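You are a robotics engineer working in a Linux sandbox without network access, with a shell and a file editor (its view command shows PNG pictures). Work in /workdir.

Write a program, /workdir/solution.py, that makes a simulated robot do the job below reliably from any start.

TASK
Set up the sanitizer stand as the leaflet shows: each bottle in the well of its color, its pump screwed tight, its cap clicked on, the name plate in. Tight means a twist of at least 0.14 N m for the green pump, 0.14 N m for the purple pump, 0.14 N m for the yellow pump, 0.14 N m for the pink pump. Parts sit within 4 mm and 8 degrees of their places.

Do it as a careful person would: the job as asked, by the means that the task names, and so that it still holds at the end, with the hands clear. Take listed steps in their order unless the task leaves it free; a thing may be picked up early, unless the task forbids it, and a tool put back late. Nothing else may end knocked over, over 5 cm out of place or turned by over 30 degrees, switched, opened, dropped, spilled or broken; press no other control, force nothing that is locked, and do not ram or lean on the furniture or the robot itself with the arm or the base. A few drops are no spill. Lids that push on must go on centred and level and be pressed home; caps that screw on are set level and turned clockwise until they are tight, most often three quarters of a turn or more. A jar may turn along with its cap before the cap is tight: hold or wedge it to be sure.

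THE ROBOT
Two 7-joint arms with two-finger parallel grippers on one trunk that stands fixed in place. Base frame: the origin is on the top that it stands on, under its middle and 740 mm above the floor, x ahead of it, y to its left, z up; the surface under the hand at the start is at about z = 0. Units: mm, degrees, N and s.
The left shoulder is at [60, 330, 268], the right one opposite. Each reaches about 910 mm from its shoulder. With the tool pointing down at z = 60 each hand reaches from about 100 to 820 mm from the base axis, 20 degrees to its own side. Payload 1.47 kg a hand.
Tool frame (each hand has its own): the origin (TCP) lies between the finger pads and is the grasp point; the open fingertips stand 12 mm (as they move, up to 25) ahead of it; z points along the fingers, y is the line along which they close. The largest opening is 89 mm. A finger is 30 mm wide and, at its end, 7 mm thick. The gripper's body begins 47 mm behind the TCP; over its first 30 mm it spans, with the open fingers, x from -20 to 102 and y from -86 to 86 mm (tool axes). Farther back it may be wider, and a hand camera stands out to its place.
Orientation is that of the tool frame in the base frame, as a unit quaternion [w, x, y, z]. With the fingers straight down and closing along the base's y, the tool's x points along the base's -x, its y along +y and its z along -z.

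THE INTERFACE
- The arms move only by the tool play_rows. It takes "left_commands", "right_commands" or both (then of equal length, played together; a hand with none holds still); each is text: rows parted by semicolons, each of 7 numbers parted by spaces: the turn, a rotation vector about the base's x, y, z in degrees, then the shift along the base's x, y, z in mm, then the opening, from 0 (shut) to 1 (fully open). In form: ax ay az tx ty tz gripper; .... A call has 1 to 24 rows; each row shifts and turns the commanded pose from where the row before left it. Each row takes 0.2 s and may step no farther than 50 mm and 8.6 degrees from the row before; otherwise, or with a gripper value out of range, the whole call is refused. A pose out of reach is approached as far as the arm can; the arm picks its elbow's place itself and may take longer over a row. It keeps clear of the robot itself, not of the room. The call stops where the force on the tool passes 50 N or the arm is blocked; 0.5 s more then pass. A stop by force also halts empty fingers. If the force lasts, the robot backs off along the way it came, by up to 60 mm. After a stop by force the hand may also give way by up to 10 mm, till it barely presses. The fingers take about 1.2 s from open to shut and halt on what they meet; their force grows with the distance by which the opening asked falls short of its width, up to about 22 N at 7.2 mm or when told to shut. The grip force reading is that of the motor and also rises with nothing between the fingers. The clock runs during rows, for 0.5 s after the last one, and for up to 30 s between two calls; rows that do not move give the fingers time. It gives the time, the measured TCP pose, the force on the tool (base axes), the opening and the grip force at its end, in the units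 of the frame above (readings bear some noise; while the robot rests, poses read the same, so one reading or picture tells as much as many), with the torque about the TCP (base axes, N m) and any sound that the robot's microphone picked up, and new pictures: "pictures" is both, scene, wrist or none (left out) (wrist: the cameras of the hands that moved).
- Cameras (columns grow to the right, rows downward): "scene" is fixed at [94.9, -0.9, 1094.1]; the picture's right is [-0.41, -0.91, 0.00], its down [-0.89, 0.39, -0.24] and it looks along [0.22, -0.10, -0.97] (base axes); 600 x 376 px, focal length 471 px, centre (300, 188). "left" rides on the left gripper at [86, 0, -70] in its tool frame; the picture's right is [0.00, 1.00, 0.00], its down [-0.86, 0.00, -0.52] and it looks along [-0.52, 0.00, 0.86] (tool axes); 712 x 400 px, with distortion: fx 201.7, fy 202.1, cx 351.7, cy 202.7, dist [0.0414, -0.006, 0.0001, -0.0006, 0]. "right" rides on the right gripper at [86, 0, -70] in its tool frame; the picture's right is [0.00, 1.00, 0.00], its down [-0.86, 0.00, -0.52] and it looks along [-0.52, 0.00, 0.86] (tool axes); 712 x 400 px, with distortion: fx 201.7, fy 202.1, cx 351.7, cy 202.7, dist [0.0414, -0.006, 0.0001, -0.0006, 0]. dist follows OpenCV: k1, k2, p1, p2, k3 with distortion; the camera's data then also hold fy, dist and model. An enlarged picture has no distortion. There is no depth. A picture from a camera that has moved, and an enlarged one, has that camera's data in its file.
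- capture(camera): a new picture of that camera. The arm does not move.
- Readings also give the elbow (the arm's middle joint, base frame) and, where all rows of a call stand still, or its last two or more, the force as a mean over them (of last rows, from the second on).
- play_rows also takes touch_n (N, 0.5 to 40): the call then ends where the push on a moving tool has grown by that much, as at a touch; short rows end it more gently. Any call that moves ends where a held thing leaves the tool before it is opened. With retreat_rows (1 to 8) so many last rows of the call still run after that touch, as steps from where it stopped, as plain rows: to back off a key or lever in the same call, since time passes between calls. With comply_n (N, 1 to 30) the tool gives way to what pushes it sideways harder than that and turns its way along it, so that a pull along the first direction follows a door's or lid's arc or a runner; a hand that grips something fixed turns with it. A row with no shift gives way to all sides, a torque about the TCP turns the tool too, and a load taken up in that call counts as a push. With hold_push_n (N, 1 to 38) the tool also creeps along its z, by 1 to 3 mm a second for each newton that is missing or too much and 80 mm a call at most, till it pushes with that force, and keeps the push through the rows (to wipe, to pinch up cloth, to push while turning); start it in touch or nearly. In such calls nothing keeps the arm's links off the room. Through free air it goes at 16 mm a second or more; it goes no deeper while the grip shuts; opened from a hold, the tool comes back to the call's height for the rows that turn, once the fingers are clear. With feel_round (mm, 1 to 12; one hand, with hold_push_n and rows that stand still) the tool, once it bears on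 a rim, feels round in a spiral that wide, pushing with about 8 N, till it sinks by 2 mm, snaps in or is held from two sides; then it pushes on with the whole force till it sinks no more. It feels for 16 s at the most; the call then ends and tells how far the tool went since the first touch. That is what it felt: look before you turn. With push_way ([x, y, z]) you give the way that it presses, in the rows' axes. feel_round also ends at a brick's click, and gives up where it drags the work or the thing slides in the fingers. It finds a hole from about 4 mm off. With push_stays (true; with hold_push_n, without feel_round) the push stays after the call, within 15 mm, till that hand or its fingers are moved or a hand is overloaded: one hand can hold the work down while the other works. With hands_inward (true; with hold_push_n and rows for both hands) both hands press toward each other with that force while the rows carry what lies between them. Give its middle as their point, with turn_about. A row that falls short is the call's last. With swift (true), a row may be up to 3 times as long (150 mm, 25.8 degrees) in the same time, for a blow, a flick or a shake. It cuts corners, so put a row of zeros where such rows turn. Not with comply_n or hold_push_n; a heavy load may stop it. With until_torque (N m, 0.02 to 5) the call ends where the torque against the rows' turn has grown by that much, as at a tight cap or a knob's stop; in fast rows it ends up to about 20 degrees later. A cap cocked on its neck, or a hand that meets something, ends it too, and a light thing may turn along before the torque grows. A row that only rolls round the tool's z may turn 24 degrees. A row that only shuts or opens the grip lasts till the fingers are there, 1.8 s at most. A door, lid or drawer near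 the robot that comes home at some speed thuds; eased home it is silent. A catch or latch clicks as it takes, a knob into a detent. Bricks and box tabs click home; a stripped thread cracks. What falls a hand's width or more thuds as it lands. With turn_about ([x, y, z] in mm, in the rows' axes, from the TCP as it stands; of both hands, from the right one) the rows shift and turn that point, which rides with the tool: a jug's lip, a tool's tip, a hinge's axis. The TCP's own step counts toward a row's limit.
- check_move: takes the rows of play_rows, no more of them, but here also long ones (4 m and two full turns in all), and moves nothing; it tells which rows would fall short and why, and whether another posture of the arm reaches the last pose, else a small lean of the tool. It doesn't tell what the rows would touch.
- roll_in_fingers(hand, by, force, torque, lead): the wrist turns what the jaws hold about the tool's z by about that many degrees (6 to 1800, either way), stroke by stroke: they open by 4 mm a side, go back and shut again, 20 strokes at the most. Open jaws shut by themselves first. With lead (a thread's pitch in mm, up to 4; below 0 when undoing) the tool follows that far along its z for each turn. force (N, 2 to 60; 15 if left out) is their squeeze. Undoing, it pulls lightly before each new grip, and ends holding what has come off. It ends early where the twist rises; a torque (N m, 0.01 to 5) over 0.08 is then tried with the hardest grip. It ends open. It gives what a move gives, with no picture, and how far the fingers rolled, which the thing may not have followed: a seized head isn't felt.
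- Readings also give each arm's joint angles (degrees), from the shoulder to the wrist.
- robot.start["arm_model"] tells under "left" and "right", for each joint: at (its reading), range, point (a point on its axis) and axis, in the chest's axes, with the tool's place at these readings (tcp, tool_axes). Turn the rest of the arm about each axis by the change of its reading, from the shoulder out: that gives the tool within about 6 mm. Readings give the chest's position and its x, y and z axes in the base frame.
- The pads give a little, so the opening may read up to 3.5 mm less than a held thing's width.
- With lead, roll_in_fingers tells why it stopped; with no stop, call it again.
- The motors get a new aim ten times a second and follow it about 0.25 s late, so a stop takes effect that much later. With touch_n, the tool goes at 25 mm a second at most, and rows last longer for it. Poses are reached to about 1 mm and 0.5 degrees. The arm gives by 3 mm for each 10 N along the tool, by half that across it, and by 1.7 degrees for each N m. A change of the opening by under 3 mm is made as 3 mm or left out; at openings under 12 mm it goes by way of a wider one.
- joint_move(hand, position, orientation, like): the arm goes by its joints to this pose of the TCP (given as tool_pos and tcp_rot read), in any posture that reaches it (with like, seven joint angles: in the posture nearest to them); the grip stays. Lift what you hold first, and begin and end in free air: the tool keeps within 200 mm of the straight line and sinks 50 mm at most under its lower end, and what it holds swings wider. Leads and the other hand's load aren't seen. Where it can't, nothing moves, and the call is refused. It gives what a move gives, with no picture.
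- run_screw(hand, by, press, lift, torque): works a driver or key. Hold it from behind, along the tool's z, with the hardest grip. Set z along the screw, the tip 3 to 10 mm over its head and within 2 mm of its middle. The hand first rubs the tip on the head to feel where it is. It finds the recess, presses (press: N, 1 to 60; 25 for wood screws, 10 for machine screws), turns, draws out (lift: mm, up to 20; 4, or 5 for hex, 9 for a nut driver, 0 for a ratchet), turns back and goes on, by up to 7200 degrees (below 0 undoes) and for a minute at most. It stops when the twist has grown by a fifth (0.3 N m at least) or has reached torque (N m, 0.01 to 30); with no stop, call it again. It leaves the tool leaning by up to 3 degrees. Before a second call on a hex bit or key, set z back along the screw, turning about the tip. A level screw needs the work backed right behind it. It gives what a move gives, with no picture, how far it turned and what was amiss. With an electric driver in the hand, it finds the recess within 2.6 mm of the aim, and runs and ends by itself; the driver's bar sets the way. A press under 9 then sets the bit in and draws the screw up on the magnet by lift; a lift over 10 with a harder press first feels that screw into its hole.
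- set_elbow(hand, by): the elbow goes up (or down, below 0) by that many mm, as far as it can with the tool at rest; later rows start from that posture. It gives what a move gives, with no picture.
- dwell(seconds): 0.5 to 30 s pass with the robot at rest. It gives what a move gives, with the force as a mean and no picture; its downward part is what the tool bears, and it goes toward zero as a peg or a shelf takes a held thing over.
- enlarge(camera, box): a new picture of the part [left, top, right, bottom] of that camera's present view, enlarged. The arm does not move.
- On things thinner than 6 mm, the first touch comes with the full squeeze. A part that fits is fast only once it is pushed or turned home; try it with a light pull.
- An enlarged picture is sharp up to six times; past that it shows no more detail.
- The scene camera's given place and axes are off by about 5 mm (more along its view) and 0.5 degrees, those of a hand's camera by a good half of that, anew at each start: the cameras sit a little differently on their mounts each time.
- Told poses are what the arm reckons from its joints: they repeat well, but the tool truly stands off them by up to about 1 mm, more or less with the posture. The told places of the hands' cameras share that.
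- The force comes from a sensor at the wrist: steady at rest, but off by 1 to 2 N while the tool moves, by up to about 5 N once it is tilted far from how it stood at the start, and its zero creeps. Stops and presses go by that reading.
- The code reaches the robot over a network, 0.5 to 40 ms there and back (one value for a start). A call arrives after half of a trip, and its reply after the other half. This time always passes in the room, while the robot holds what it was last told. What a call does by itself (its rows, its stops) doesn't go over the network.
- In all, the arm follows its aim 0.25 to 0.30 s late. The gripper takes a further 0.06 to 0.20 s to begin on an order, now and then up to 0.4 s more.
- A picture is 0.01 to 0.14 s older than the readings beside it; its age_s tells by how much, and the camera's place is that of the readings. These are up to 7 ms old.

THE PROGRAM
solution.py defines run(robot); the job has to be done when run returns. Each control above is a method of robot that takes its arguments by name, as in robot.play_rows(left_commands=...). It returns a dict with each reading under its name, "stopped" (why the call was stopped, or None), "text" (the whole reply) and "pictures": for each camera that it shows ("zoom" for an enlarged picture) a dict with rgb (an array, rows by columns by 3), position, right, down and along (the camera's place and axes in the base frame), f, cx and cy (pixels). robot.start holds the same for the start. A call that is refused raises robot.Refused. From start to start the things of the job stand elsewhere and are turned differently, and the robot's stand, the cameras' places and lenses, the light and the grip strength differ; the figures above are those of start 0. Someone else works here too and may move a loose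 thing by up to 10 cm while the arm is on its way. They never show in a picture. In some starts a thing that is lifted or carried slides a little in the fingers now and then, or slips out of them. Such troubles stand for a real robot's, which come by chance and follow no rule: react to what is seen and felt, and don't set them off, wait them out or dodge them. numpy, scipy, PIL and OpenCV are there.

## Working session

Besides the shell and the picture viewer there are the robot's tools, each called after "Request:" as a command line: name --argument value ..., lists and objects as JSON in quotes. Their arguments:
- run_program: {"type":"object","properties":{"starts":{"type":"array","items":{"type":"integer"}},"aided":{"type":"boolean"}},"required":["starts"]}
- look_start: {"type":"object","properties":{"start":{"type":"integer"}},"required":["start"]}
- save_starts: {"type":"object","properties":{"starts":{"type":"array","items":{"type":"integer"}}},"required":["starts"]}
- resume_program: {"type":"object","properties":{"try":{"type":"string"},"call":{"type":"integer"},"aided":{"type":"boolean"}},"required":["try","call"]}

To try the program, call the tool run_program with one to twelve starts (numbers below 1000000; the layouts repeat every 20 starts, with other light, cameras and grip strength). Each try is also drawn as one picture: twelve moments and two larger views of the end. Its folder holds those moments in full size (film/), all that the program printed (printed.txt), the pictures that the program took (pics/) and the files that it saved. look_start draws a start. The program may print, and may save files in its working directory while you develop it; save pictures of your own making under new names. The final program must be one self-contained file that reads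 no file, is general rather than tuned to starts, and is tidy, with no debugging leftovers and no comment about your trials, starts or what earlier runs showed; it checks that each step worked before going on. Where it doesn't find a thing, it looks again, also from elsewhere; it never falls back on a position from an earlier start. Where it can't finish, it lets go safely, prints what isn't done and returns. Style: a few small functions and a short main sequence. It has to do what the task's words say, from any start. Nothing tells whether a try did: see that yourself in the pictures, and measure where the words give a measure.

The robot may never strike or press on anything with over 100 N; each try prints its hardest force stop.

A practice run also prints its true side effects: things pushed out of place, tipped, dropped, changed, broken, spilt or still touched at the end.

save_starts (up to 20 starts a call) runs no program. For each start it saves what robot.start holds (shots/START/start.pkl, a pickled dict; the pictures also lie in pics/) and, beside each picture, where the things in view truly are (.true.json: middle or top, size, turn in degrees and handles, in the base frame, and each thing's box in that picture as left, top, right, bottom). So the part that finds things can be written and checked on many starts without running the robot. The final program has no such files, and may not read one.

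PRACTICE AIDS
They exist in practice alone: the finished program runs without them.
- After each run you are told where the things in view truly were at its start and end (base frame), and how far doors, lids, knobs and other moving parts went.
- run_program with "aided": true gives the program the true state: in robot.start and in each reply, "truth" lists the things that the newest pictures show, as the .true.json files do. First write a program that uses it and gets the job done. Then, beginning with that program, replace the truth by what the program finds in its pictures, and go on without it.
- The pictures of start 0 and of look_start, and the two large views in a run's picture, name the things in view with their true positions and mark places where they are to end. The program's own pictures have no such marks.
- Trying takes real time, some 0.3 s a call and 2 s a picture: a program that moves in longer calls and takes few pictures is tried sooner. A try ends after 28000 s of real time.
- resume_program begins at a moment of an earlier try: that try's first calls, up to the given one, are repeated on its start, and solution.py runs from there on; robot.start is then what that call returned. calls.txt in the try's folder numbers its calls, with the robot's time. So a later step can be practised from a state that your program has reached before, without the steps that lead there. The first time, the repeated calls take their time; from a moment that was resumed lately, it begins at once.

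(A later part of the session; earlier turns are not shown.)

```bash
cd /workdir && ls && wc -l src/* && cat src/a_geometry.py src/b_shapes.py src/c_arm.py
```

```text
F
L
__pycache__
all.py
cal.py
dbg.py
dev.py
dry.py
e1.py
e2.py
e3.py
e4.py
ed.py
fake.py
hd.py
log.txt
mont.py
mounts.pkl
off.py
pics
rect.py
runs
shots
solution.py
src
start0
v
viz.py
x1.py
xlib.py
  123 src/a_geometry.py
  106 src/b_shapes.py
  148 src/c_arm.py
  231 src/d_vision.py
  174 src/d_world.py
  188 src/e_motion.py
  116 src/f_look.py
  133 src/g_grasp.py
  119 src/h_work.py
  163 src/i_job.py
 1501 total
"""Sets up the sanitizer stand: bottles into their wells, then pumps, dust caps and the name plate.

The hand cameras locate each thing by fitting a model of its shape to their pictures. Grasps and
arm moves are planned against these models, and each step is checked by touch and by sight.
Lengths are in mm, angles in degrees; a pose is a 4 x 4 matrix in the base frame.
"""
import itertools
from collections import namedtuple
from contextlib import suppress
from functools import lru_cache

import cv2
import numpy as np
from numpy.linalg import inv, norm
from scipy import ndimage
from scipy.spatial.transform import Rotation

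# ---------------------------------------------------------------- geometry

X, Y, Z = np.eye(3)


def unit(v):
    return v / np.maximum(norm(v, axis=-1, keepdims=True), 1e-9)


def shift(by):
    pose = np.eye(4)
    pose[:3, 3] = by
    return pose


def spin(rotation_vector):
    pose = np.eye(4)
    pose[:3, :3] = cv2.Rodrigues(np.radians(rotation_vector))[0]
    return pose


def frame(at, z, x=(1, 0.01, 0.02)):
    """The pose at a point with a given z axis, and its x axis as near to x as can be."""
    z = unit(np.asarray(z, float))
    y = unit(np.cross(z, x))
    pose = shift(at)
    pose[:3, :3] = np.column_stack([np.cross(y, z), y, z])
    return pose


def heading(azimuth, elevation=0.0):
    a, e = np.radians([azimuth, elevation])
    return np.array([np.cos(a) * np.cos(e), np.sin(a) * np.cos(e), np.sin(e)])


def placed(pose, points):
    """Points carried by a pose, or by each of many poses."""
    return np.asarray(points) @ np.swapaxes(pose[..., :3, :3], -1, -2) + pose[..., None, :3, 3]


def placed_balls(pose, balls):
    centres = placed(pose, balls[:, :3])
    return np.concatenate([centres, np.broadcast_to(balls[:, 3:], centres.shape[:-1] + (1,))], -1)


def difference(a, b):
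    """The turn and the shift, in base axes, that lead from pose a to pose b."""
    turn = Rotation.from_matrix(b[..., :3, :3] @ np.swapaxes(a[..., :3, :3], -1, -2))
    return np.concatenate([turn.as_rotvec(degrees=True), b[..., :3, 3] - a[..., :3, 3]], -1)


def moved(pose, change):
    """A pose turned about its own origin and shifted: the converse of difference."""
    result = spin(change[:3]) @ pose
    result[:3, 3] = pose[:3, 3] + change[3:]
    return result


def angle(a, b):
    return np.degrees(np.arccos(np.clip(np.sum(unit(a) * unit(b), -1), -1, 1)))


def rod(a, b, radius):
    """Balls (x, y, z, radius) that fill a round rod."""
    count = int(np.ceil(norm(np.subtract(a, b)) / max(radius, 6))) + 1
    return np.column_stack([np.linspace(a, b, count), np.full(count, radius)])


def ring(z, radius, flat_x=0.0, flat_y=0.0):
    """A level circle, or a rectangle with round corners."""
    ways = np.array([heading(a) for a in np.arange(5.625, 360, 11.25)])
    return ways * radius + np.sign(ways) * [flat_x, flat_y, 0] + z * Z


WAYS = np.array([heading(a, e) for a in range(0, 360, 15) for e in (-45, 0, 45)] + [Z, -Z])
WAYS = WAYS.astype(np.float32)


class Piece:
    """A convex solid. Its tint tells how its outline shows in a picture, if it is to be fitted."""

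    def __init__(self, corners, tint=None, faces=WAYS, skin=0):
        self.corners, self.tint, self.faces = np.vstack(corners).astype(float), tint, faces
        self.low, self.high = self.corners.min(0), self.corners.max(0)
        self.reach = (self.corners @ WAYS.T).max(0).astype(np.float32) + skin
        self.face_reach = (self.corners @ faces.T).max(0)

    def distance(self, points):
        return (WAYS @ points.astype(np.float32).T - self.reach[:, None]).max(0)

    def entry(self, eye, points, margin=0.0):
        """At what share of the way from the eye to each point the sight line enters, or inf."""
        rate = self.faces @ (points - eye).T + 1e-9
        share = (self.face_reach + margin - self.faces @ eye)[:, None] / rate
        enter = np.where(rate < 0, share, 0).max(0)
        return np.where(enter < np.where(rate > 0, share, np.inf).min(0), enter, np.inf)


def block(x, y, z, tint=None):
    return Piece(list(itertools.product(x, y, z)), tint, np.array([X, Y, Z, -X, -Y, -Z]))


def drum(bottom, top, radius, tint=None, skin=0):
    return Piece([ring(bottom, radius), ring(top, radius)], tint, np.vstack([WAYS[1:-2:3], Z, -Z]), skin)


# ---------------------------------------------------------------- the things

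COLOURS = ("green", "purple", "yellow", "pink")
WELLS = dict(zip(COLOURS, (-96.0, -32.0, 32.0, 96.0)))
DECK, WELL_TOP, WELL_HALF = 16.0, 42.0, 27.4
SLOT_Y, SLOT_TOP = -50.0, 28.0
BOTTLE_TOP, CAP_TOP, PLATE_TOP = 106.0, 36.0, 40.0
MIDDLES = {"bottle": 50.0, "pump": 0.0, "cap": 18.0, "plate": 20.0, "stand": WELL_TOP}
SEATS = {"pump": 101.0, "cap": 110.5}
TUBE_END, COLLAR_HALF, PUMP_TOP = -85.0, 9.0, 38.0


@lru_cache(maxsize=None)
def shape(kind, colour):
    """The pieces of a thing in its own frame. A pump's origin is its collar, all others' the foot."""
    if kind == "bottle":
        return [Piece([ring(2, 4.5, 17, 17), ring(79.7, 4.5, 17, 17), ring(88, 11, 7, 7), ring(91, 12)], colour),
                drum(91, BOTTLE_TOP - 1, 10.7, colour)]
    if kind == "pump":
        return [drum(-COLLAR_HALF, COLLAR_HALF, 16, colour), drum(COLLAR_HALF, 18, 12.3, "white"),
                drum(18, 27, 4.2), drum(27, PUMP_TOP, 7.5, "white"),
                drum(-21, -COLLAR_HALF, 5.5), drum(TUBE_END, -21, 0.1, "line", skin=2)]
    if kind == "cap":
        return [drum(0, CAP_TOP - 1, 15.1, colour)]
    if kind == "plate":
        return [block((-60, 60), (-2, 2), (0, PLATE_TOP), colour)]
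    if kind == "stand":
        wells = [block((x - WELL_HALF, x + WELL_HALF), (-WELL_HALF, WELL_HALF), (DECK, WELL_TOP), tint)
                 for tint, x in WELLS.items()]
        return wells + [block((-130, 130), (-62, 40), (0, DECK)),
                        block((-65, 65), (SLOT_Y - 6.5, SLOT_Y + 6.5), (DECK, SLOT_TOP))]
    if kind == "tray":
        return ([block((-135, 135), (-160, 160), (0, 4), "grey")]
                + [block((s * 131, s * 135), (-160, 160), (0, 10), "grey") for s in (-1, 1)]
                + [block((-135, 135), (s * 156, s * 160), (0, 10), "grey") for s in (-1, 1)])
    if kind == "rack":
        return (shape("tray", None) + [block((-122, 122), (15, 55), (82, 88), "white")]
                + [block((s * 118, s * 122), (15, 55), (4, 82)) for s in (-1, 1)])
    if kind == "leaflet":
        return [block((-210, 210), (0, 326), (-400, 0))]
    if kind == "fingers":
        pad = np.vstack([ring(y, 2, 13, 18) for y in (44.4, 51.2)])[:, [0, 2, 1]] + [0.7, 0, -9.2]
        return [Piece([pad * [1, side, 1]], "dark") for side in (-1, 1)]
    if kind == "wall":
        return [block((-2000, 2000), (-2000, 2000), (-500, 0))]
    return [drum(0, 75, 48), block((-112, 75), (-28, 28), (75, 116))] + [
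        Piece([ring(0, 66) + [60, y, 0], ring(12, 66) + [60, y, 0]]) for y in (-330, 330)]


MARKS = {"bottle": [drum(BOTTLE_TOP - 0.1, BOTTLE_TOP, 8.8, "dark")]
                   + [block(*[(-14.1, 14.1), (s * 21.9, s * 22)][::order], (30.5, 75), "grey")
                      for s in (-1, 1) for order in (-1, 1)],
         "stand": [block((-61.8, 61.8), (SLOT_Y - 3.6, SLOT_Y + 3.6), (SLOT_TOP - 0.1, SLOT_TOP), "dark")]}
BALLS = {"bottle": rod(22 * Z, 84 * Z, 22), "cap": rod(15 * Z, 21 * Z, 15),
         "pump": np.vstack([rod(-83 * Z, -12 * Z, 2), rod(0 * Z, 0 * Z, 15), rod(18 * Z, 31 * Z, 7)]),
         "plate": np.vstack([rod((-58, 0, z), (58, 0, z), 2) for z in (2, 38)])}


class Thing:
    def __init__(self, kind, colour=None, pose=np.eye(4)):
        self.kind, self.colour = self.key = kind, colour
        self.pieces = shape(kind, colour)
        low, high = np.transpose([(piece.low, piece.high) for piece in self.pieces], (1, 0, 2))
        self.low, self.high = low.min(0), high.max(0)
        self.own_bounds = np.column_stack([(low + high) / 2, norm(high - low, axis=1) / 2])
        self.place(pose)

    def place(self, pose):
        self.pose, self.inverse, self.bounds = pose, inv(pose), placed_balls(pose, self.own_bounds)
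        self.middle = placed(pose, MIDDLES.get(self.kind, 0) * Z)[0]

    def __str__(self):
        return f"{self.colour} {self.kind}" if self.colour else self.kind

    def at(self, pose):
        return Thing(self.kind, self.colour, pose)

    def outskirts(self, margin=8):
        return placed(self.pose, list(itertools.product(*zip(self.low - margin, self.high + margin))))


def clearance(things, balls, enough=40.0):
    """For each set of balls, the least distance to any of the things."""
    flat = balls.reshape(-1, 4)
    reach = flat[:, 3] + enough
    for thing in things:
        local = placed(thing.inverse, flat[:, :3])
        rows = np.flatnonzero(box_distance(thing, local) < reach)
        for piece in thing.pieces if len(rows) else ():
            near = rows[box_distance(piece, local[rows]) < reach[rows]]
            reach[near] = np.minimum(reach[near], piece.distance(local[near]))
    return (reach - flat[:, 3]).reshape(balls.shape[:-1]).min(-1)


def box_distance(solid, points):
    x, y, z = np.maximum(solid.low - points, points - solid.high).T
    return np.maximum(np.maximum(x, y), z)


def ball_gap(a, b):
    """The least distance between two sets of balls."""
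    p, q = a[..., :3], b[..., :3]
    square = (p ** 2).sum(-1)[..., None] + (q ** 2).sum(-1)[..., None, :] - 2 * p @ np.swapaxes(q, -1, -2)
    return (np.sqrt(np.abs(square)) - a[..., 3:] - b[..., None, :, 3]).min((-1, -2))


# ---------------------------------------------------------------- the robot's shape and joints

OPEN = 88.8
CAMERA = frame((86, 0, -70), (-0.517, 0, 0.856), Y)
MAST = rod((0, 0, 110), (-200, 0, 900), 26)
# The links of the right arm, stretched upward: (joint, from, to, radius), from the shoulder.
LINKS = [(0, (0, 0, -230), (0, 0, 0), 48), (0, (0, 0, 0), (0, 90, 0), 52),
         (1, (0, 95, 0), (0, 95, 115), 46), (1, (0, 95, 115), (0, 0, 115), 48),
         (1, (0, 0, 115), (0, 0, 210), 50), (2, (0, 0, 210), (52, 0, 293), 50),
         (3, (52, 0, 293), (52, -90, 293), 48), (3, (52, -90, 293), (-25, -85, 370), 44),
         (3, (-25, -85, 370), (-25, 0, 370), 46), (3, (-25, 0, 370), (-25, 0, 500), 46),
         (4, (-25, 0, 490), (-25, -60, 560), 40), (4, (-25, -60, 560), (-25, -55, 635), 42),
         (5, (-25, -55, 635), (-25, 40, 635), 44), (5, (-25, 40, 635), (-101, 0, 635), 44),
         (5, (-101, 0, 635), (-101, 0, 715), 43)]


def fingertip(gap):
    """How far the fingertips stand ahead of the TCP: they swing on links of 55 mm."""
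    return np.sqrt(55 ** 2 - (gap / 2 - 8.5) ** 2) - 29.7


@lru_cache(maxsize=None)
def hand_balls(gap):
    tip, y = fingertip(gap), gap / 2
    knuckle = (0, y + 42 - 0.08 * gap, tip - 72 - 0.1 * gap)
    half = [rod((x, y + 3.5, tip - 3.5), (x, y + 3.5, tip - 36), 3.5) for x in (-12, 12)]
    half += [rod((-6, y + 3.5, tip - 3.5), (6, y + 3.5, tip - 3.5), 3.5),
             rod((0, y + 7, tip - 14), (0, y + 7, tip - 38), 7),
             rod((-8, y + 11, tip - 46), (8, y + 11, tip - 46), 7),
             rod((0, y + 17, tip - 54), knuckle, 8), rod(knuckle, (0, 45, -85), 8),
             rod((0, 0, -85), (0, 27, -85), 27), rod((0, 0, -125), (0, 16, -125), 36),
             rod((-44, 10, -92), (-44, 10, -110), 14), rod((0, 42, -165), (0, 42, -165), 12)]
    half += [rod((x, 5, -57), (x, 42, -57), 10) for x in (-11, 11)]
    half = np.vstack(half)
    return np.vstack([half, half * [1, -1, 1, 1], rod((40, 0, -122), (80, 0, -92), 8),
                      rod((93, 0, -81), (93, 0, -81), 20)])


class Arm:
    """One arm: its kinematics, its last readings and what it holds."""

    def __init__(self, name, start):
        model = start["arm_model"][name]
        self.name, self.side = name, 1 if name == "left" else -1
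        self.zero, self.limits = np.array(model["at"]), np.array(model["range"]).T
        self.axes = unit(np.array(model["axis"]))
        self.points = np.array(model["point"]) + start["chest position"]
        self.flange = frame(np.add(model["tcp"], start["chest position"]),
                            model["tool_axes"][2], model["tool_axes"][0])
        upright, mirror = self.links(np.zeros((1, 7)))[0], [1, -self.side, 1, 1]
        self.link_balls = [(joint, placed_balls(inv(upright[joint]) @ shift(self.points[0]),
                                                rod(a, b, radius) * mirror))
                           for joint, a, b, radius in LINKS]
        self.held = self.hold = self.width = None
        self.gains, self.mount = grey_gains(start["pictures"][name]["rgb"]), np.eye(4)
        self.read(start)

    def read(self, reply):
        self.pose = shift(reply[self.name + "_tool_pos"])
        self.pose[:3, :3] = Rotation.from_quat(np.roll(reply[self.name + "_tcp_rot"], -1)).as_matrix()
        self.joints = np.array(reply[self.name + "_joint angles"])
        self.gap = reply[self.name + "_finger_gap"]
        self.force = np.array(reply[self.name + "_ft_force"])
        if self.held:
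            self.held.place(self.pose @ self.hold)

    def links(self, joints):
        """For each posture, how each link has moved since the start."""
        turn = np.radians(joints - self.zero)[..., None, None]
        cross = np.cross(np.eye(3), self.axes[:, None])
        steps = np.tile(np.eye(4), (len(joints), 7, 1, 1))
        steps[..., :3, :3] += np.sin(turn) * cross + (1 - np.cos(turn)) * (cross @ cross)
        steps[..., :3, 3] = self.points - np.einsum("njab,jb->nja", steps[..., :3, :3], self.points)
        for joint in range(1, 7):
            steps[:, joint] = steps[:, joint - 1] @ steps[:, joint]
        return steps

    def jacobian(self, joints):
        """Tool poses, their turn and shift (in 5 mm) for a degree of each joint, and the same
        for the elbow's height."""
        links = self.links(joints)
        tool = links[:, 6] @ self.flange
        axes = np.einsum("njab,jb->nja", links[..., :3, :3], self.axes)
        points = np.einsum("njab,jb->nja", links[..., :3, :3], self.points) + links[..., :3, 3]
        sweep = np.radians(np.cross(axes, tool[:, None, :3, 3] - points)) / 5
        rise = np.radians(np.cross(axes, points[:, 3:4] - points))[..., 2] * (np.arange(7) < 3)
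        return tool, np.swapaxes(np.concatenate([axes, sweep], -1), 1, 2), points[:, 3, 2], rise

    def follow(self, joints, poses):
        """The postures in which rows bring the tool to the poses, and how freely it can move on."""
        for _ in range(2):
            tool, jacobian, _, _ = self.jacobian(joints)
            error = difference(tool, poses) / [1, 1, 1, 5, 5, 5]
            joints = joints + np.clip(least_motion(jacobian, error), -40, 40)
        to_limit = np.minimum(joints - self.limits[0], self.limits[1] - joints).min(1)
        stiffness = np.trace(inv(jacobian @ np.swapaxes(jacobian, 1, 2) + 1e-6 * np.eye(6)), 0, 1, 2)
        ease = np.minimum(to_limit - 7, 150 / np.sqrt(stiffness) - 18)
        return joints, np.where(norm(error, axis=1) < 6, ease, -1)

    def lift_elbow(self, joints, rise, steps=10):
        """The postures that raising the elbow passes, and whether it ends where it should."""
        tool, _, height, _ = self.jacobian(joints)
        goal, passed, sure = height + rise, [], np.ones(len(joints), bool)
        for _ in range(steps):
            now, jacobian, height, slope = self.jacobian(joints)
            slope = slope - least_motion(jacobian, np.einsum("nij,nj->ni", jacobian, slope))
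            steep = norm(slope, axis=1)
            sure &= steep > 0.15
            joints = (joints + unit(slope) * np.clip((goal - height) / (steep + 1e-6), -8, 8)[:, None]
                      + least_motion(jacobian, difference(now, tool) / [1, 1, 1, 5, 5, 5]))
            passed.append(joints)
        return passed, (rise == 0) | sure & (np.abs(goal - height) < 2)

    def balls(self, joints, loaded=True):
        """For each posture, the balls of the upper arm, of the forearm and of the hand with its load."""
        links = self.links(joints)
        upper, fore = (np.concatenate([placed_balls(links[:, joint], balls)
                                       for joint, balls in self.link_balls if joint in part], 1)
                       for part in ((0, 1), (2, 3, 4, 5)))
        hand = hand_balls(round(self.gap))
        if self.held and loaded:
            hand = np.vstack([hand, placed_balls(self.hold, BALLS[self.held.kind])])
        return upper, fore, placed_balls(links[:, 6] @ self.flange, hand)

    def coordinates(self, poses):
        """Poses as distance, azimuth and height from the shoulder, the tool's lean and its roll."""
        x, y, z = (poses[:, :3, 3] - self.points[0]).T
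        lean = unit(np.cross(-Z, poses[:, :3, 2])) * angle(-Z, poses[:, :3, 2])[:, None]
        side = Rotation.from_rotvec(-lean, degrees=True).apply(poses[:, :3, 0].copy())
        return np.column_stack([np.hypot(x, y), np.degrees(np.arctan2(y, x)), z, lean[:, :2],
                                np.degrees(np.arctan2(side[:, 1], side[:, 0]))])

    def poses(self, coordinates):
        """The converse of coordinates."""
        distance, azimuth, z, lean_x, lean_y, roll = coordinates.T
        turn = (Rotation.from_rotvec(np.column_stack([lean_x, lean_y, 0 * z]), degrees=True)
                * Rotation.from_rotvec(roll[:, None] * Z, degrees=True))
        poses, azimuth = np.tile(np.eye(4), (len(z), 1, 1)), np.radians(azimuth)
        poses[:, :3, :3] = turn.as_matrix() * [1, -1, -1]
        poses[:, :3, 3] = np.column_stack([distance * np.cos(azimuth), distance * np.sin(azimuth), z])
        return shift(self.points[0]) @ poses


def least_motion(jacobian, change):
    square = jacobian @ np.swapaxes(jacobian, 1, 2) + 1e-4 * np.eye(6)
    return (np.linalg.solve(square, change[..., None]) * jacobian).sum(1)
```

```bash
cd /workdir && cat src/d_vision.py src/d_world.py
```

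```text
# ---------------------------------------------------------------- pictures and fitting

# Middle and half width of the hue, and the saturation, once a picture is balanced to grey.
TINTS = {"green": (130, 50, 0.3), "purple": (262, 30, 0.36), "yellow": (54, 11.5, 0.56),
         "pink": (330, 32, 0.3), "teal": (195, 45, 0.18), "wood": (45, 22, 0.24)}
Edges = namedtuple("Edges", "points normals offsets weights")
Fit = namedtuple("Fit", "thing quality count")
# How far a thing may be expected to have turned about, and shifted along, each axis.
FREE, UPRIGHT, LEVEL = (30, 30, 30, 30, 30, 30), (0, 0, 30, 30, 30, 1), (0, 0, 30, 30, 30, 0)
NEARBY, STANDING, SLIDING = (4, 4, 4, 3, 3, 3), (0, 0, 3, 2.5, 2.5, 0), (0.3, 4, 0.3, 2, 0.3, 3)
MOUNT = (0.3, 0.3, 0.3, 0.3, 0.3, 0.3)


def grey_gains(rgb):
    """The channel gains that make the gripper's shell, and all that looks like it, grey."""
    pixels = cv2.blur(rgb.astype(np.float32), (5, 5))[::4, ::4]
    grey = unit(np.median(pixels[-4:, 70:108], axis=(0, 1)))
    pixels = unit(pixels[(pixels.min(2) > 50) & (pixels.max(2) < 250)])
    for _ in range(5):
        grey = np.average(pixels, 0, np.exp(-(norm(pixels - grey, axis=1) / 0.035) ** 2) + 1e-9)
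    return grey.max() / grey


def tint_of(rgb, tint):
    """How well each pixel matches a tint, from 0 to 1."""
    hue, saturation, value = cv2.split(cv2.cvtColor(rgb.astype(np.float32), cv2.COLOR_RGB2HSV))
    if tint == "dark":
        return np.clip(2.5 * (1 - value / (value.max(1, keepdims=True) + 1)), 0, 1)
    if tint == "grey":
        return np.clip(1.5 - saturation / 0.13, 0, 1)
    middle, width, full = TINTS[tint]
    off = np.abs((hue - middle + 180) % 360 - 180) / width
    full = full * np.where(value > 250, 0.6, 1 + 12 / (value + 1))
    return np.clip(saturation / full, 0, 1) * np.clip(3 - 2.5 * off, 0, 1)


class Picture:
    """A hand camera's picture, balanced and free of distortion."""

    def __init__(self, data, arm, arms):
        self.lens = np.array([[data["f"], 0, data["cx"]], [0, data.get("fy", data["f"]), data["cy"]], [0, 0, 1]])
        self.rgb = np.clip(data["rgb"] * arm.gains, 0, 255).astype(np.uint8)
        if data.get("dist") is not None:
            self.rgb = cv2.remap(self.rgb, *cv2.initUndistortRectifyMap(
                self.lens, np.array(data["dist"]), None, self.lens, self.rgb.shape[1::-1], cv2.CV_32FC1),
                cv2.INTER_CUBIC)
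        self.arm, self.tool = arm, arm.pose
        self.locate()
        self.patches = {}
        balls = np.vstack([MAST] + [b[0] for a in arms for b in a.balls(a.joints[None], loaded=False)])
        self.free = self.beside(balls) & (ndimage.minimum_filter(self.rgb.max(2), 5) > 0)

    def locate(self):
        self.pose = self.tool @ self.arm.mount @ CAMERA
        self.eye = self.pose[:3, 3]

    def beside(self, balls):
        """The pixels that none of the balls covers."""
        height, width = self.rgb.shape[:2]
        far = norm(balls[:, :3] - self.eye, axis=1)
        balls, far = balls[far > balls[:, 3] + 25], far[far > balls[:, 3] + 25]
        rays = self.rays(np.stack(np.meshgrid(np.arange(2, width + 2, 4), np.arange(2, height + 2, 4)), -1))
        cones = (balls[:, :3] - self.eye).T / np.sqrt(far ** 2 - (balls[:, 3] + 2) ** 2)
        free = (rays.astype(np.float32) @ cones.astype(np.float32)).max(-1) < 1
        return np.kron(free, np.ones((4, 4), bool))[:height, :width]

    def rays(self, pixels):
        return unit(np.insert(pixels, 2, 1, axis=-1) @ (self.pose[:3, :3] @ inv(self.lens)).T)

    def project(self, points):
        seen = (points - self.eye) @ self.pose[:3, :3] @ self.lens.T
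        return np.where(seen[..., 2:] > 5, seen[..., :2] / np.maximum(seen[..., 2:], 5), -1e4).astype(np.float32)

    def sample(self, image, points):
        """The image's values at a two-dimensional array of points; zero beyond its rim."""
        return cv2.remap(image.astype(np.uint8, copy=False), self.project(points), None, cv2.INTER_LINEAR)

    def shows(self, points):
        return self.sample(self.free.view(np.uint8), points) > 0

    def frames(self, corners):
        """Whether a solid lies in front of the camera and at least partly within the picture."""
        pixels = self.project(corners)
        return pixels.min() > -5e3 and (pixels.max(0) > 0).all() and (pixels.min(0) < self.free.shape[::-1]).all()

    def unexplained(self, tint, things):
        """The patches of a tint that none of the things accounts for, and the pixels that they do."""
        if tint not in self.patches:
            self.patches[tint] = (tint_of(cv2.blur(self.rgb, (3, 3)), tint) > 0.6) & self.free
        known = np.zeros(self.free.shape, np.uint8)
        for thing in things:
            for piece in (piece for piece in thing.pieces if piece.tint == tint):
                corners = placed(thing.pose, piece.corners)
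                if self.frames(corners):
                    cv2.fillConvexPoly(known, cv2.convexHull(self.project(corners)).astype(np.int32), 1)
        known = cv2.dilate(known, np.ones((9, 9))) > 0
        patches = (self.patches[tint] & ~known).astype(np.uint8)
        outlines = cv2.findContours(patches, cv2.RETR_EXTERNAL, cv2.CHAIN_APPROX_SIMPLE)[0]
        return [cv2.convexHull(line) for line in outlines if cv2.contourArea(line) > 40], known

    def outline(self, corners):
        """Points along the outline of a convex solid, and the ways out of it across the sight lines."""
        hull = corners[cv2.convexHull(self.project(corners), returnPoints=False)[:, 0]]
        sides = np.roll(hull, -1, 0) - hull
        marks = np.concatenate([[0], np.cumsum(norm(np.cross(sides, unit(hull - self.eye)), axis=1))])
        count = int(3 * np.sqrt(marks[-1])) + 1
        share, side = np.modf(np.interp((np.arange(count) + 0.5) / count * marks[-1], marks, range(len(marks))))
        side = side.astype(int) % len(hull)
        points = hull[side] + share[:, None] * sides[side]
        return points, unit(np.cross(sides[side], points - self.eye))

    def edges(self, points, normals, tint, reach):
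        """How far along each normal the outline really lies, and how much to trust that."""
        steps = np.linspace(-1.3, 1.3, 41) * reach
        rgb = self.sample(self.rgb, points[:, None] + normals[:, None] * steps[:, None]).astype(np.float32)
        pixel = norm(points[0] - self.eye) / self.lens[0, 0]
        blur = max(1, 0.7 * pixel / (steps[1] - steps[0]))
        if tint == "line":
            smooth, gap = ndimage.gaussian_filter1d(rgb, blur, 1), int(3.5 / (steps[1] - steps[0])) + 1
            wide = np.pad(smooth, ((0, 0), (gap, gap), (0, 0)), "edge")
            both = ((smooth - wide[:, :-2 * gap]) * (smooth - wide[:, 2 * gap:])).sum(2)
            score = clear = np.sqrt(np.maximum(both, 0)) / 30
        else:
            shade = unit(rgb + 20) if tint in COLOURS else rgb
            score = clear = norm(ndimage.gaussian_filter1d(shade, blur, 1, 1), axis=2) * blur / 10
            if tint != "white":
                inside = tint_of(rgb, "dark" if tint == "teal" else tint)
                clear = -ndimage.gaussian_filter1d(inside, 2 * blur, 1, 1) * 8 * blur
                score = score * np.clip(clear, 0, 0.7)
        best = (score * (1 - 0.3 * (steps / reach) ** 2))[:, 3:-3].argmax(1) + 3
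        found = clear[np.arange(len(best)), best] > 0.45
        return Edges(points, normals, steps[best], found / np.hypot(0.6, pixel))


def hidden(eye, points, things, tint=None, own=None):
    """Which points lie behind a piece of the things, or in line with a piece of the same tint."""
    covered, far = np.zeros(len(points), bool), norm(points - eye, axis=1)
    pieces = [(thing, piece) for thing in things for piece in thing.pieces]
    bounds = np.concatenate([thing.bounds for thing in things])
    centres, radii = bounds[:, :3] - eye, bounds[:, 3]
    near = ((points - eye) / far[:, None] @ centres.T) ** 2 > (centres ** 2).sum(1) - radii ** 2
    for i in np.flatnonzero(near.any(0) & (radii < 1000)):
        thing, piece = pieces[i]
        if piece is not own:
            limit = np.inf if piece.tint == tint and tint in TINTS else 1 - 5 / far
            covered |= piece.entry(placed(thing.inverse, eye)[0], placed(thing.inverse, points), 0.7) < limit
    return covered


def measure(thing, pictures, others, reach):
    """The edges that the pictures show near the thing's outline."""
    found = [Edges(np.zeros((0, 3)), np.zeros((0, 3)), np.zeros(0), np.zeros(0))]
    for picture, piece in itertools.product(pictures, thing.pieces + MARKS.get(thing.kind, [])):
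        corners = placed(thing.pose, piece.corners)
        if piece.tint and picture.frames(corners):
            points, normals = picture.outline(corners)
            seen = picture.shows(points[:, None] + normals[:, None] * [[-2], [2]]).all(1)
            if seen.any():
                seen[seen] = ~hidden(picture.eye, points[seen], [thing, *others], piece.tint, piece)
            if seen.any():
                found.append(picture.edges(points[seen], normals[seen], piece.tint, reach))
    return Edges(*map(np.concatenate, zip(*found)))


def leverage(edges, pose):
    """How far each edge moves for a turn about, and a shift along, each axis of a pose."""
    moments = np.radians(np.cross(edges.points - pose[:3, 3], edges.normals))
    return np.hstack([moments @ pose[:3, :3], edges.normals @ pose[:3, :3]])


def adjust(slopes, offsets, weights, back, freedom, reach):
    """The change that explains the offsets best, with outliers ignored and a pull toward back."""
    change, stiffness = np.zeros(len(back)), (np.array(freedom) + 1e-4) ** -2
    for scale in reach * np.array([1, 0.5, 0.3, 0.2, 0.2, 0.2]):
        trusted = slopes.T * (weights / (1 + ((offsets - slopes @ change) / scale) ** 2)) ** 2 / 10
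        change = np.linalg.solve(trusted @ slopes + np.diag(stiffness), trusted @ offsets + back * stiffness)
    return change


def fit(thing, pictures, others, freedom, reaches=(12, 6, 3.5), pivot=None):
    """Moves a model onto its outlines, as freely as is given for each turn and shift of the pivot.
    Returns it, the share of its outline that is borne out, and how many points of that were in view."""
    pivot = shift(thing.pose[:3, 3]) if pivot is None else pivot
    first, motion = inv(pivot) @ thing.pose, np.eye(4)
    for reach in reaches:
        edges = measure(thing, pictures, others, reach)
        slopes = leverage(edges, pivot @ shift(motion[:3, 3]))
        change = adjust(slopes, *edges[2:], difference(motion, np.eye(4)), freedom, reach)
        motion = moved(motion, change)
        thing = thing.at(pivot @ motion @ first)
    near = (edges.weights > 0) * np.exp(-((edges.offsets - slopes @ change) * edges.weights / 2) ** 2)
    return Fit(thing, near.sum() / (len(near) + 3), len(near))


def track(thing, pictures, others, freedom, pivot=None):
    """Fits a thing near its last place, unless one farther off explains the pictures clearly better."""
    near = fit(thing, pictures, others, freedom, (4, 3.5), pivot)
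    far = fit(thing, pictures, others, 6 * np.array(freedom), (12, 8, 5, 3.5), pivot)
    return far if far.quality > near.quality + 0.08 else near


def mount_by_fingers(picture):
    """How far a camera sits off its place on the hand, from where it sees the open fingers."""
    picture.free[:] = True
    fingers = fit(Thing("fingers", pose=picture.tool), [picture], [], (0, 0, 0, 9, 9, 9), (9, 6, 4, 3, 2))[0]
    return inv(fingers.pose) @ picture.tool


def calibrate(arms, things, pictures, others):
    """Corrects how the cameras sit, so that all pictures agree on where the things stand."""
    count, first = len(arms) + len(things), [arm.mount for arm in arms]
    for reach in (5, 3):
        rows = []
        for (i, thing), picture in itertools.product(enumerate(things, len(arms)), pictures):
            edges = measure(thing, [picture], [other for other in others if other is not thing], reach)
            slopes = np.zeros((len(edges.points), count, 6))
            slopes[:, i] = leverage(edges, shift(thing.pose[:3, 3]))
            slopes[:, arms.index(picture.arm)] = -leverage(edges, picture.tool)
            rows.append((slopes.reshape(-1, 6 * count), *edges[2:]))
        back = np.zeros((count, 6))
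        back[:len(arms)] = [difference(arm.mount, mount) for arm, mount in zip(arms, first)]
        changes = adjust(*map(np.concatenate, zip(*rows)), back.ravel(),
                         MOUNT * len(arms) + LEVEL * len(things), reach).reshape(-1, 6)
        for arm, change in zip(arms, changes):
            arm.mount = moved(arm.mount, change)
        for thing, change in zip(things, changes[len(arms):]):
            thing.place(moved(thing.pose, change))
        for picture in pictures:
            picture.locate()


# ---------------------------------------------------------------- what stands where

CELL = 4.0
BENCH = np.stack(np.meshgrid(np.arange(0, 900, CELL), np.arange(-1100, 1100, CELL), 0, indexing="ij"), -1)[:, :, 0]
PARTS = [*itertools.product(("bottle", "pump", "cap"), COLOURS), ("plate", "teal")]


def bare_wood(pictures):
    """A map of the bench: for each cell, the share of the pictures that show wood there."""
    seen = np.array([picture.shows(BENCH) for picture in pictures])
    wood = seen * [tint_of(picture.sample(picture.rgb, BENCH), "wood") for picture in pictures]
    return (wood.sum(0) / np.maximum(seen.sum(0), 1)).astype(np.float32)


def footprints(wood, half_x, half_y, yaws, allowed=True, open_back=False):
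    """The poses of the rectangles that stand out best from the wood."""
    span = np.arange(-60, 61) * CELL
    cells, matches = np.stack(np.meshgrid(span, span, 0, indexing="ij"), -1)[:, :, 0], []
    for yaw in yaws:
        x, y, _ = np.moveaxis(cells @ spin(yaw * Z)[:3, :3], -1, 0)
        outside = np.maximum(np.abs(x) - half_x, np.abs(y) - half_y)
        pattern = outside * np.exp(-(outside / 7) ** 2) * ((y < 0) | (not open_back))
        matches.append((cv2.filter2D(wood, -1, pattern) * allowed).ravel())
    matches, places = np.array(matches), BENCH.reshape(-1, 3)
    for _ in range(8):
        turn, cell = np.unravel_index(matches.argmax(), matches.shape)
        yield shift(places[cell]) @ spin(yaws[turn] * Z)
        matches[:, norm(places - places[cell], axis=1) < 25] = 0


def best_fit(fits):
    return max(fits, key=lambda result: result.quality, default=Fit(None, 0, 0))


class World:
    """All that has been seen: the room, the stand and the loose parts."""

    def __init__(self):
        self.room = [Thing("wall"), Thing("wall", pose=frame(-330 * X, X, Y)), Thing("robot")]
        self.parts, self.lost, self.trays, self.unexplored = {}, {}, [], []
        self.low = self.high = self.stand = self.leaflet = None

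    def obstacles(self, *but):
        return [thing for thing in [*self.room, *self.unexplored, *self.parts.values()] if thing not in but]

    def find_walls(self, pictures):
        """The bench stands in a corner, with walls along its right and its far edge."""
        wood = ndimage.binary_opening((bare_wood(pictures) > 0.7) & (BENCH[..., 0] > 100), np.ones((9, 9)))
        self.low, self.high = BENCH[wood].min(0) * Y, BENCH[wood].max(0) + 200 * Z
        self.room += [Thing("wall", pose=frame(self.low - 5, Y)), Thing("wall", pose=frame(self.high - 20, -X, Y))]
        self.unexplored = [Thing("wall", pose=shift(150 * Z)),
                           Thing("wall", pose=frame((self.high[0] - 230) * X, heading(180, 36), Y))]

    def find_stand(self, pictures):
        stands = [Thing("stand", pose=deck @ spin(yaw * Z) @ shift(11 * Y))
                  for deck in footprints(bare_wood(pictures), 130, 51, range(0, 180, 3)) for yaw in (0, 180)]
        return best_fit(fit(stand, pictures, [], LEVEL) for stand in stands).thing

    def find_furniture(self, pictures):
        wood = bare_wood(pictures)
        foot = next(footprints(wood, 210, 40, [-90], BENCH[..., 0] > self.high[0] - 250, True))
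        self.leaflet = Thing("leaflet", pose=frame(placed(foot, -40 * Y)[0], heading(180, 36), -Y))
        self.stand = self.find_stand(pictures)
        for kind, side in (("rack", -1), ("tray", 1)):
            beside = side * (BENCH[..., 1] - self.stand.pose[1, 3]) > 150
            pose = next(footprints(wood, 135, 160, range(-120, -59, 2), beside))
            self.trays.append(fit(Thing(kind, pose=pose), pictures, self.room, LEVEL, (8, 5))[0])
        self.room += [self.leaflet, *self.trays, self.stand]
        self.unexplored = []

    def floor(self, point):
        """The height of the table or tray under a point."""
        return 4.0 * any(box_distance(tray, placed(inv(tray.pose), point * (X + Y) + Z))[0] < 0 for tray in self.trays)

    def stands(self, thing):
        height = thing.pose[2, 3] - self.floor(thing.pose[:3, 3])
        return thing.kind in ("bottle", "cap") and thing.pose[2, 2] > 0.996 and abs(height) < 4

    def sightings(self, tint, pictures):
        """The points at which unexplained patches of a tint meet, the likeliest first."""
        things, points, maps = self.obstacles(), [np.zeros((0, 3))], []
        for picture in pictures:
            patches, known = picture.unexplained(tint, things)
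            votes = (known | ~picture.free).astype(np.uint8)
            for patch in patches:
                moments = cv2.moments(patch)
                ray = picture.rays(np.array([moments["m10"], moments["m01"]]) / moments["m00"])
                line = picture.eye + np.outer(np.arange(4, 160, 4) - picture.eye[2], ray / min(ray[2], -0.01))
                printed = hidden(picture.eye, line[:1], [self.leaflet])[0]
                cv2.fillConvexPoly(votes, patch, 1 if printed else 2)
                points.append(line[(box_distance(self, line) < 0) & ~printed])
            maps.append(cv2.GaussianBlur(votes * 100, (0, 0), picture.lens[0, 0] / 100))
        points, found = np.vstack(points)[:30000], []
        if len(points):
            votes = sum((picture.sample(votes, points[None])[0] / 100 - 1) * picture.shows(points[None])[0]
                        * ~hidden(picture.eye, points, things) for picture, votes in zip(pictures, maps))
            while votes.max() > 1 and len(found) < 5:
                found.append(points[votes.argmax()])
                votes[norm(points - found[-1], axis=1) < 35] = 0
        return found

    def sharpest(self, point, pictures, own=None, count=6):
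        """The pictures that show a point best, no two of them from one place."""
        chosen, things = [], self.obstacles(own)
        for picture in sorted(pictures, key=lambda p: norm(p.eye - point) / p.lens[0, 0]):
            if (len(chosen) < count and picture.shows(point[None, None]).all()
                    and all(norm(picture.eye - other.eye) > 10 for other in chosen)
                    and not hidden(picture.eye, point[None], things)[0]):
                chosen.append(picture)
        return chosen

    def guesses(self, kind, point, toppled):
        """The poses from which to fit a part that was sighted at a point, and how freely."""
        foot, guesses = shift((*point[:2], self.floor(point))), []
        yaws = {"bottle": (0, 30, 60), "pump": (), "cap": (0,), "plate": range(0, 180, 15)}[kind]
        for yaw, offset in itertools.product(yaws, (-35, 0, 35) if kind == "plate" else (0,)):
            guesses.append((foot @ spin(yaw * Z) @ shift(offset * X), UPRIGHT))
        if toppled or kind == "pump":
            axes = [heading(a, e) for a in range(0, 360, 45) for e in (5, -40, 50)] + [heading(0, 89)]
            guesses += [(frame(point, axis, np.cross(axis, Z)) @ shift(-MIDDLES[kind] * Z), FREE) for axis in axes]
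        return guesses

    def identify(self, kinds, colour, point, pictures):
        """The part that best explains a sighting, and how well."""
        things, pictures, fits = self.obstacles(), self.sharpest(point, pictures), []
        for kind in kinds if len(pictures) > 1 else ():
            rough = [(fit(Thing(kind, colour, pose), pictures[:3], [], freedom, (14, 8)), freedom)
                     for pose, freedom in self.guesses(kind, point, (kind, colour) in self.lost)]
            for result, freedom in sorted(rough, key=lambda pair: -pair[0].quality)[:len(rough) // 8 + 1]:
                fits.append(fit(result.thing, pictures, things, freedom, (10, 6, 4, 3.5)))
        return best_fit(fits)

    def search(self, wanted, pictures, qualities=(0.6, 0.5)):
        """Looks for the wanted parts among all that the known things do not account for."""
        for needed, colour in itertools.product(qualities, (*COLOURS, "teal")):
            tried = []
            while kinds := [kind for kind, tint in wanted if tint == colour and (kind, tint) not in self.parts]:
                points = [p for p in self.sightings(colour, pictures) if all(norm(p - q) > 20 for q in tried)]
                if not points:
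                    break
                tried.append(points[0])
                thing, quality, _ = self.identify(kinds, colour, points[0], pictures)
                if quality > needed:
                    self.add(thing)

    def add(self, thing):
        """Takes note of a part. One that nearly stands on the bench does so exactly."""
        if self.stands(thing):
            x, y, _ = thing.pose[:3, 3]
            thing.place(frame((x, y, self.floor(thing.pose[:3, 3])), Z, thing.pose[:3, 0]))
        self.parts[thing.key] = thing
        self.lost.pop(thing.key, None)

    def lose(self, thing):
        self.lost[thing.key] = self.parts.pop(thing.key)

    def refit(self, thing, pictures, freedom):
        """Corrects where a thing is. Tells by how far, or inf if the pictures do not bear it out."""
        found = track(thing, pictures, self.obstacles(thing), freedom)
        if found.quality < 0.45:
            return np.inf
        distance = norm(found.thing.bounds - thing.bounds, axis=1).max()
        thing.place(found.thing.pose)
        return distance

    def check_near(self, picture, things):
        """Loses the parts that a picture ought to show from near by, but does not show where they were."""
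        for thing in things:
            if norm(thing.middle - picture.eye) < 280:
                found = fit(thing, [picture], self.obstacles(thing), NEARBY, (6, 4.5))
                if found.count > 18 and found.quality < 0.25:
                    self.lose(thing)
```

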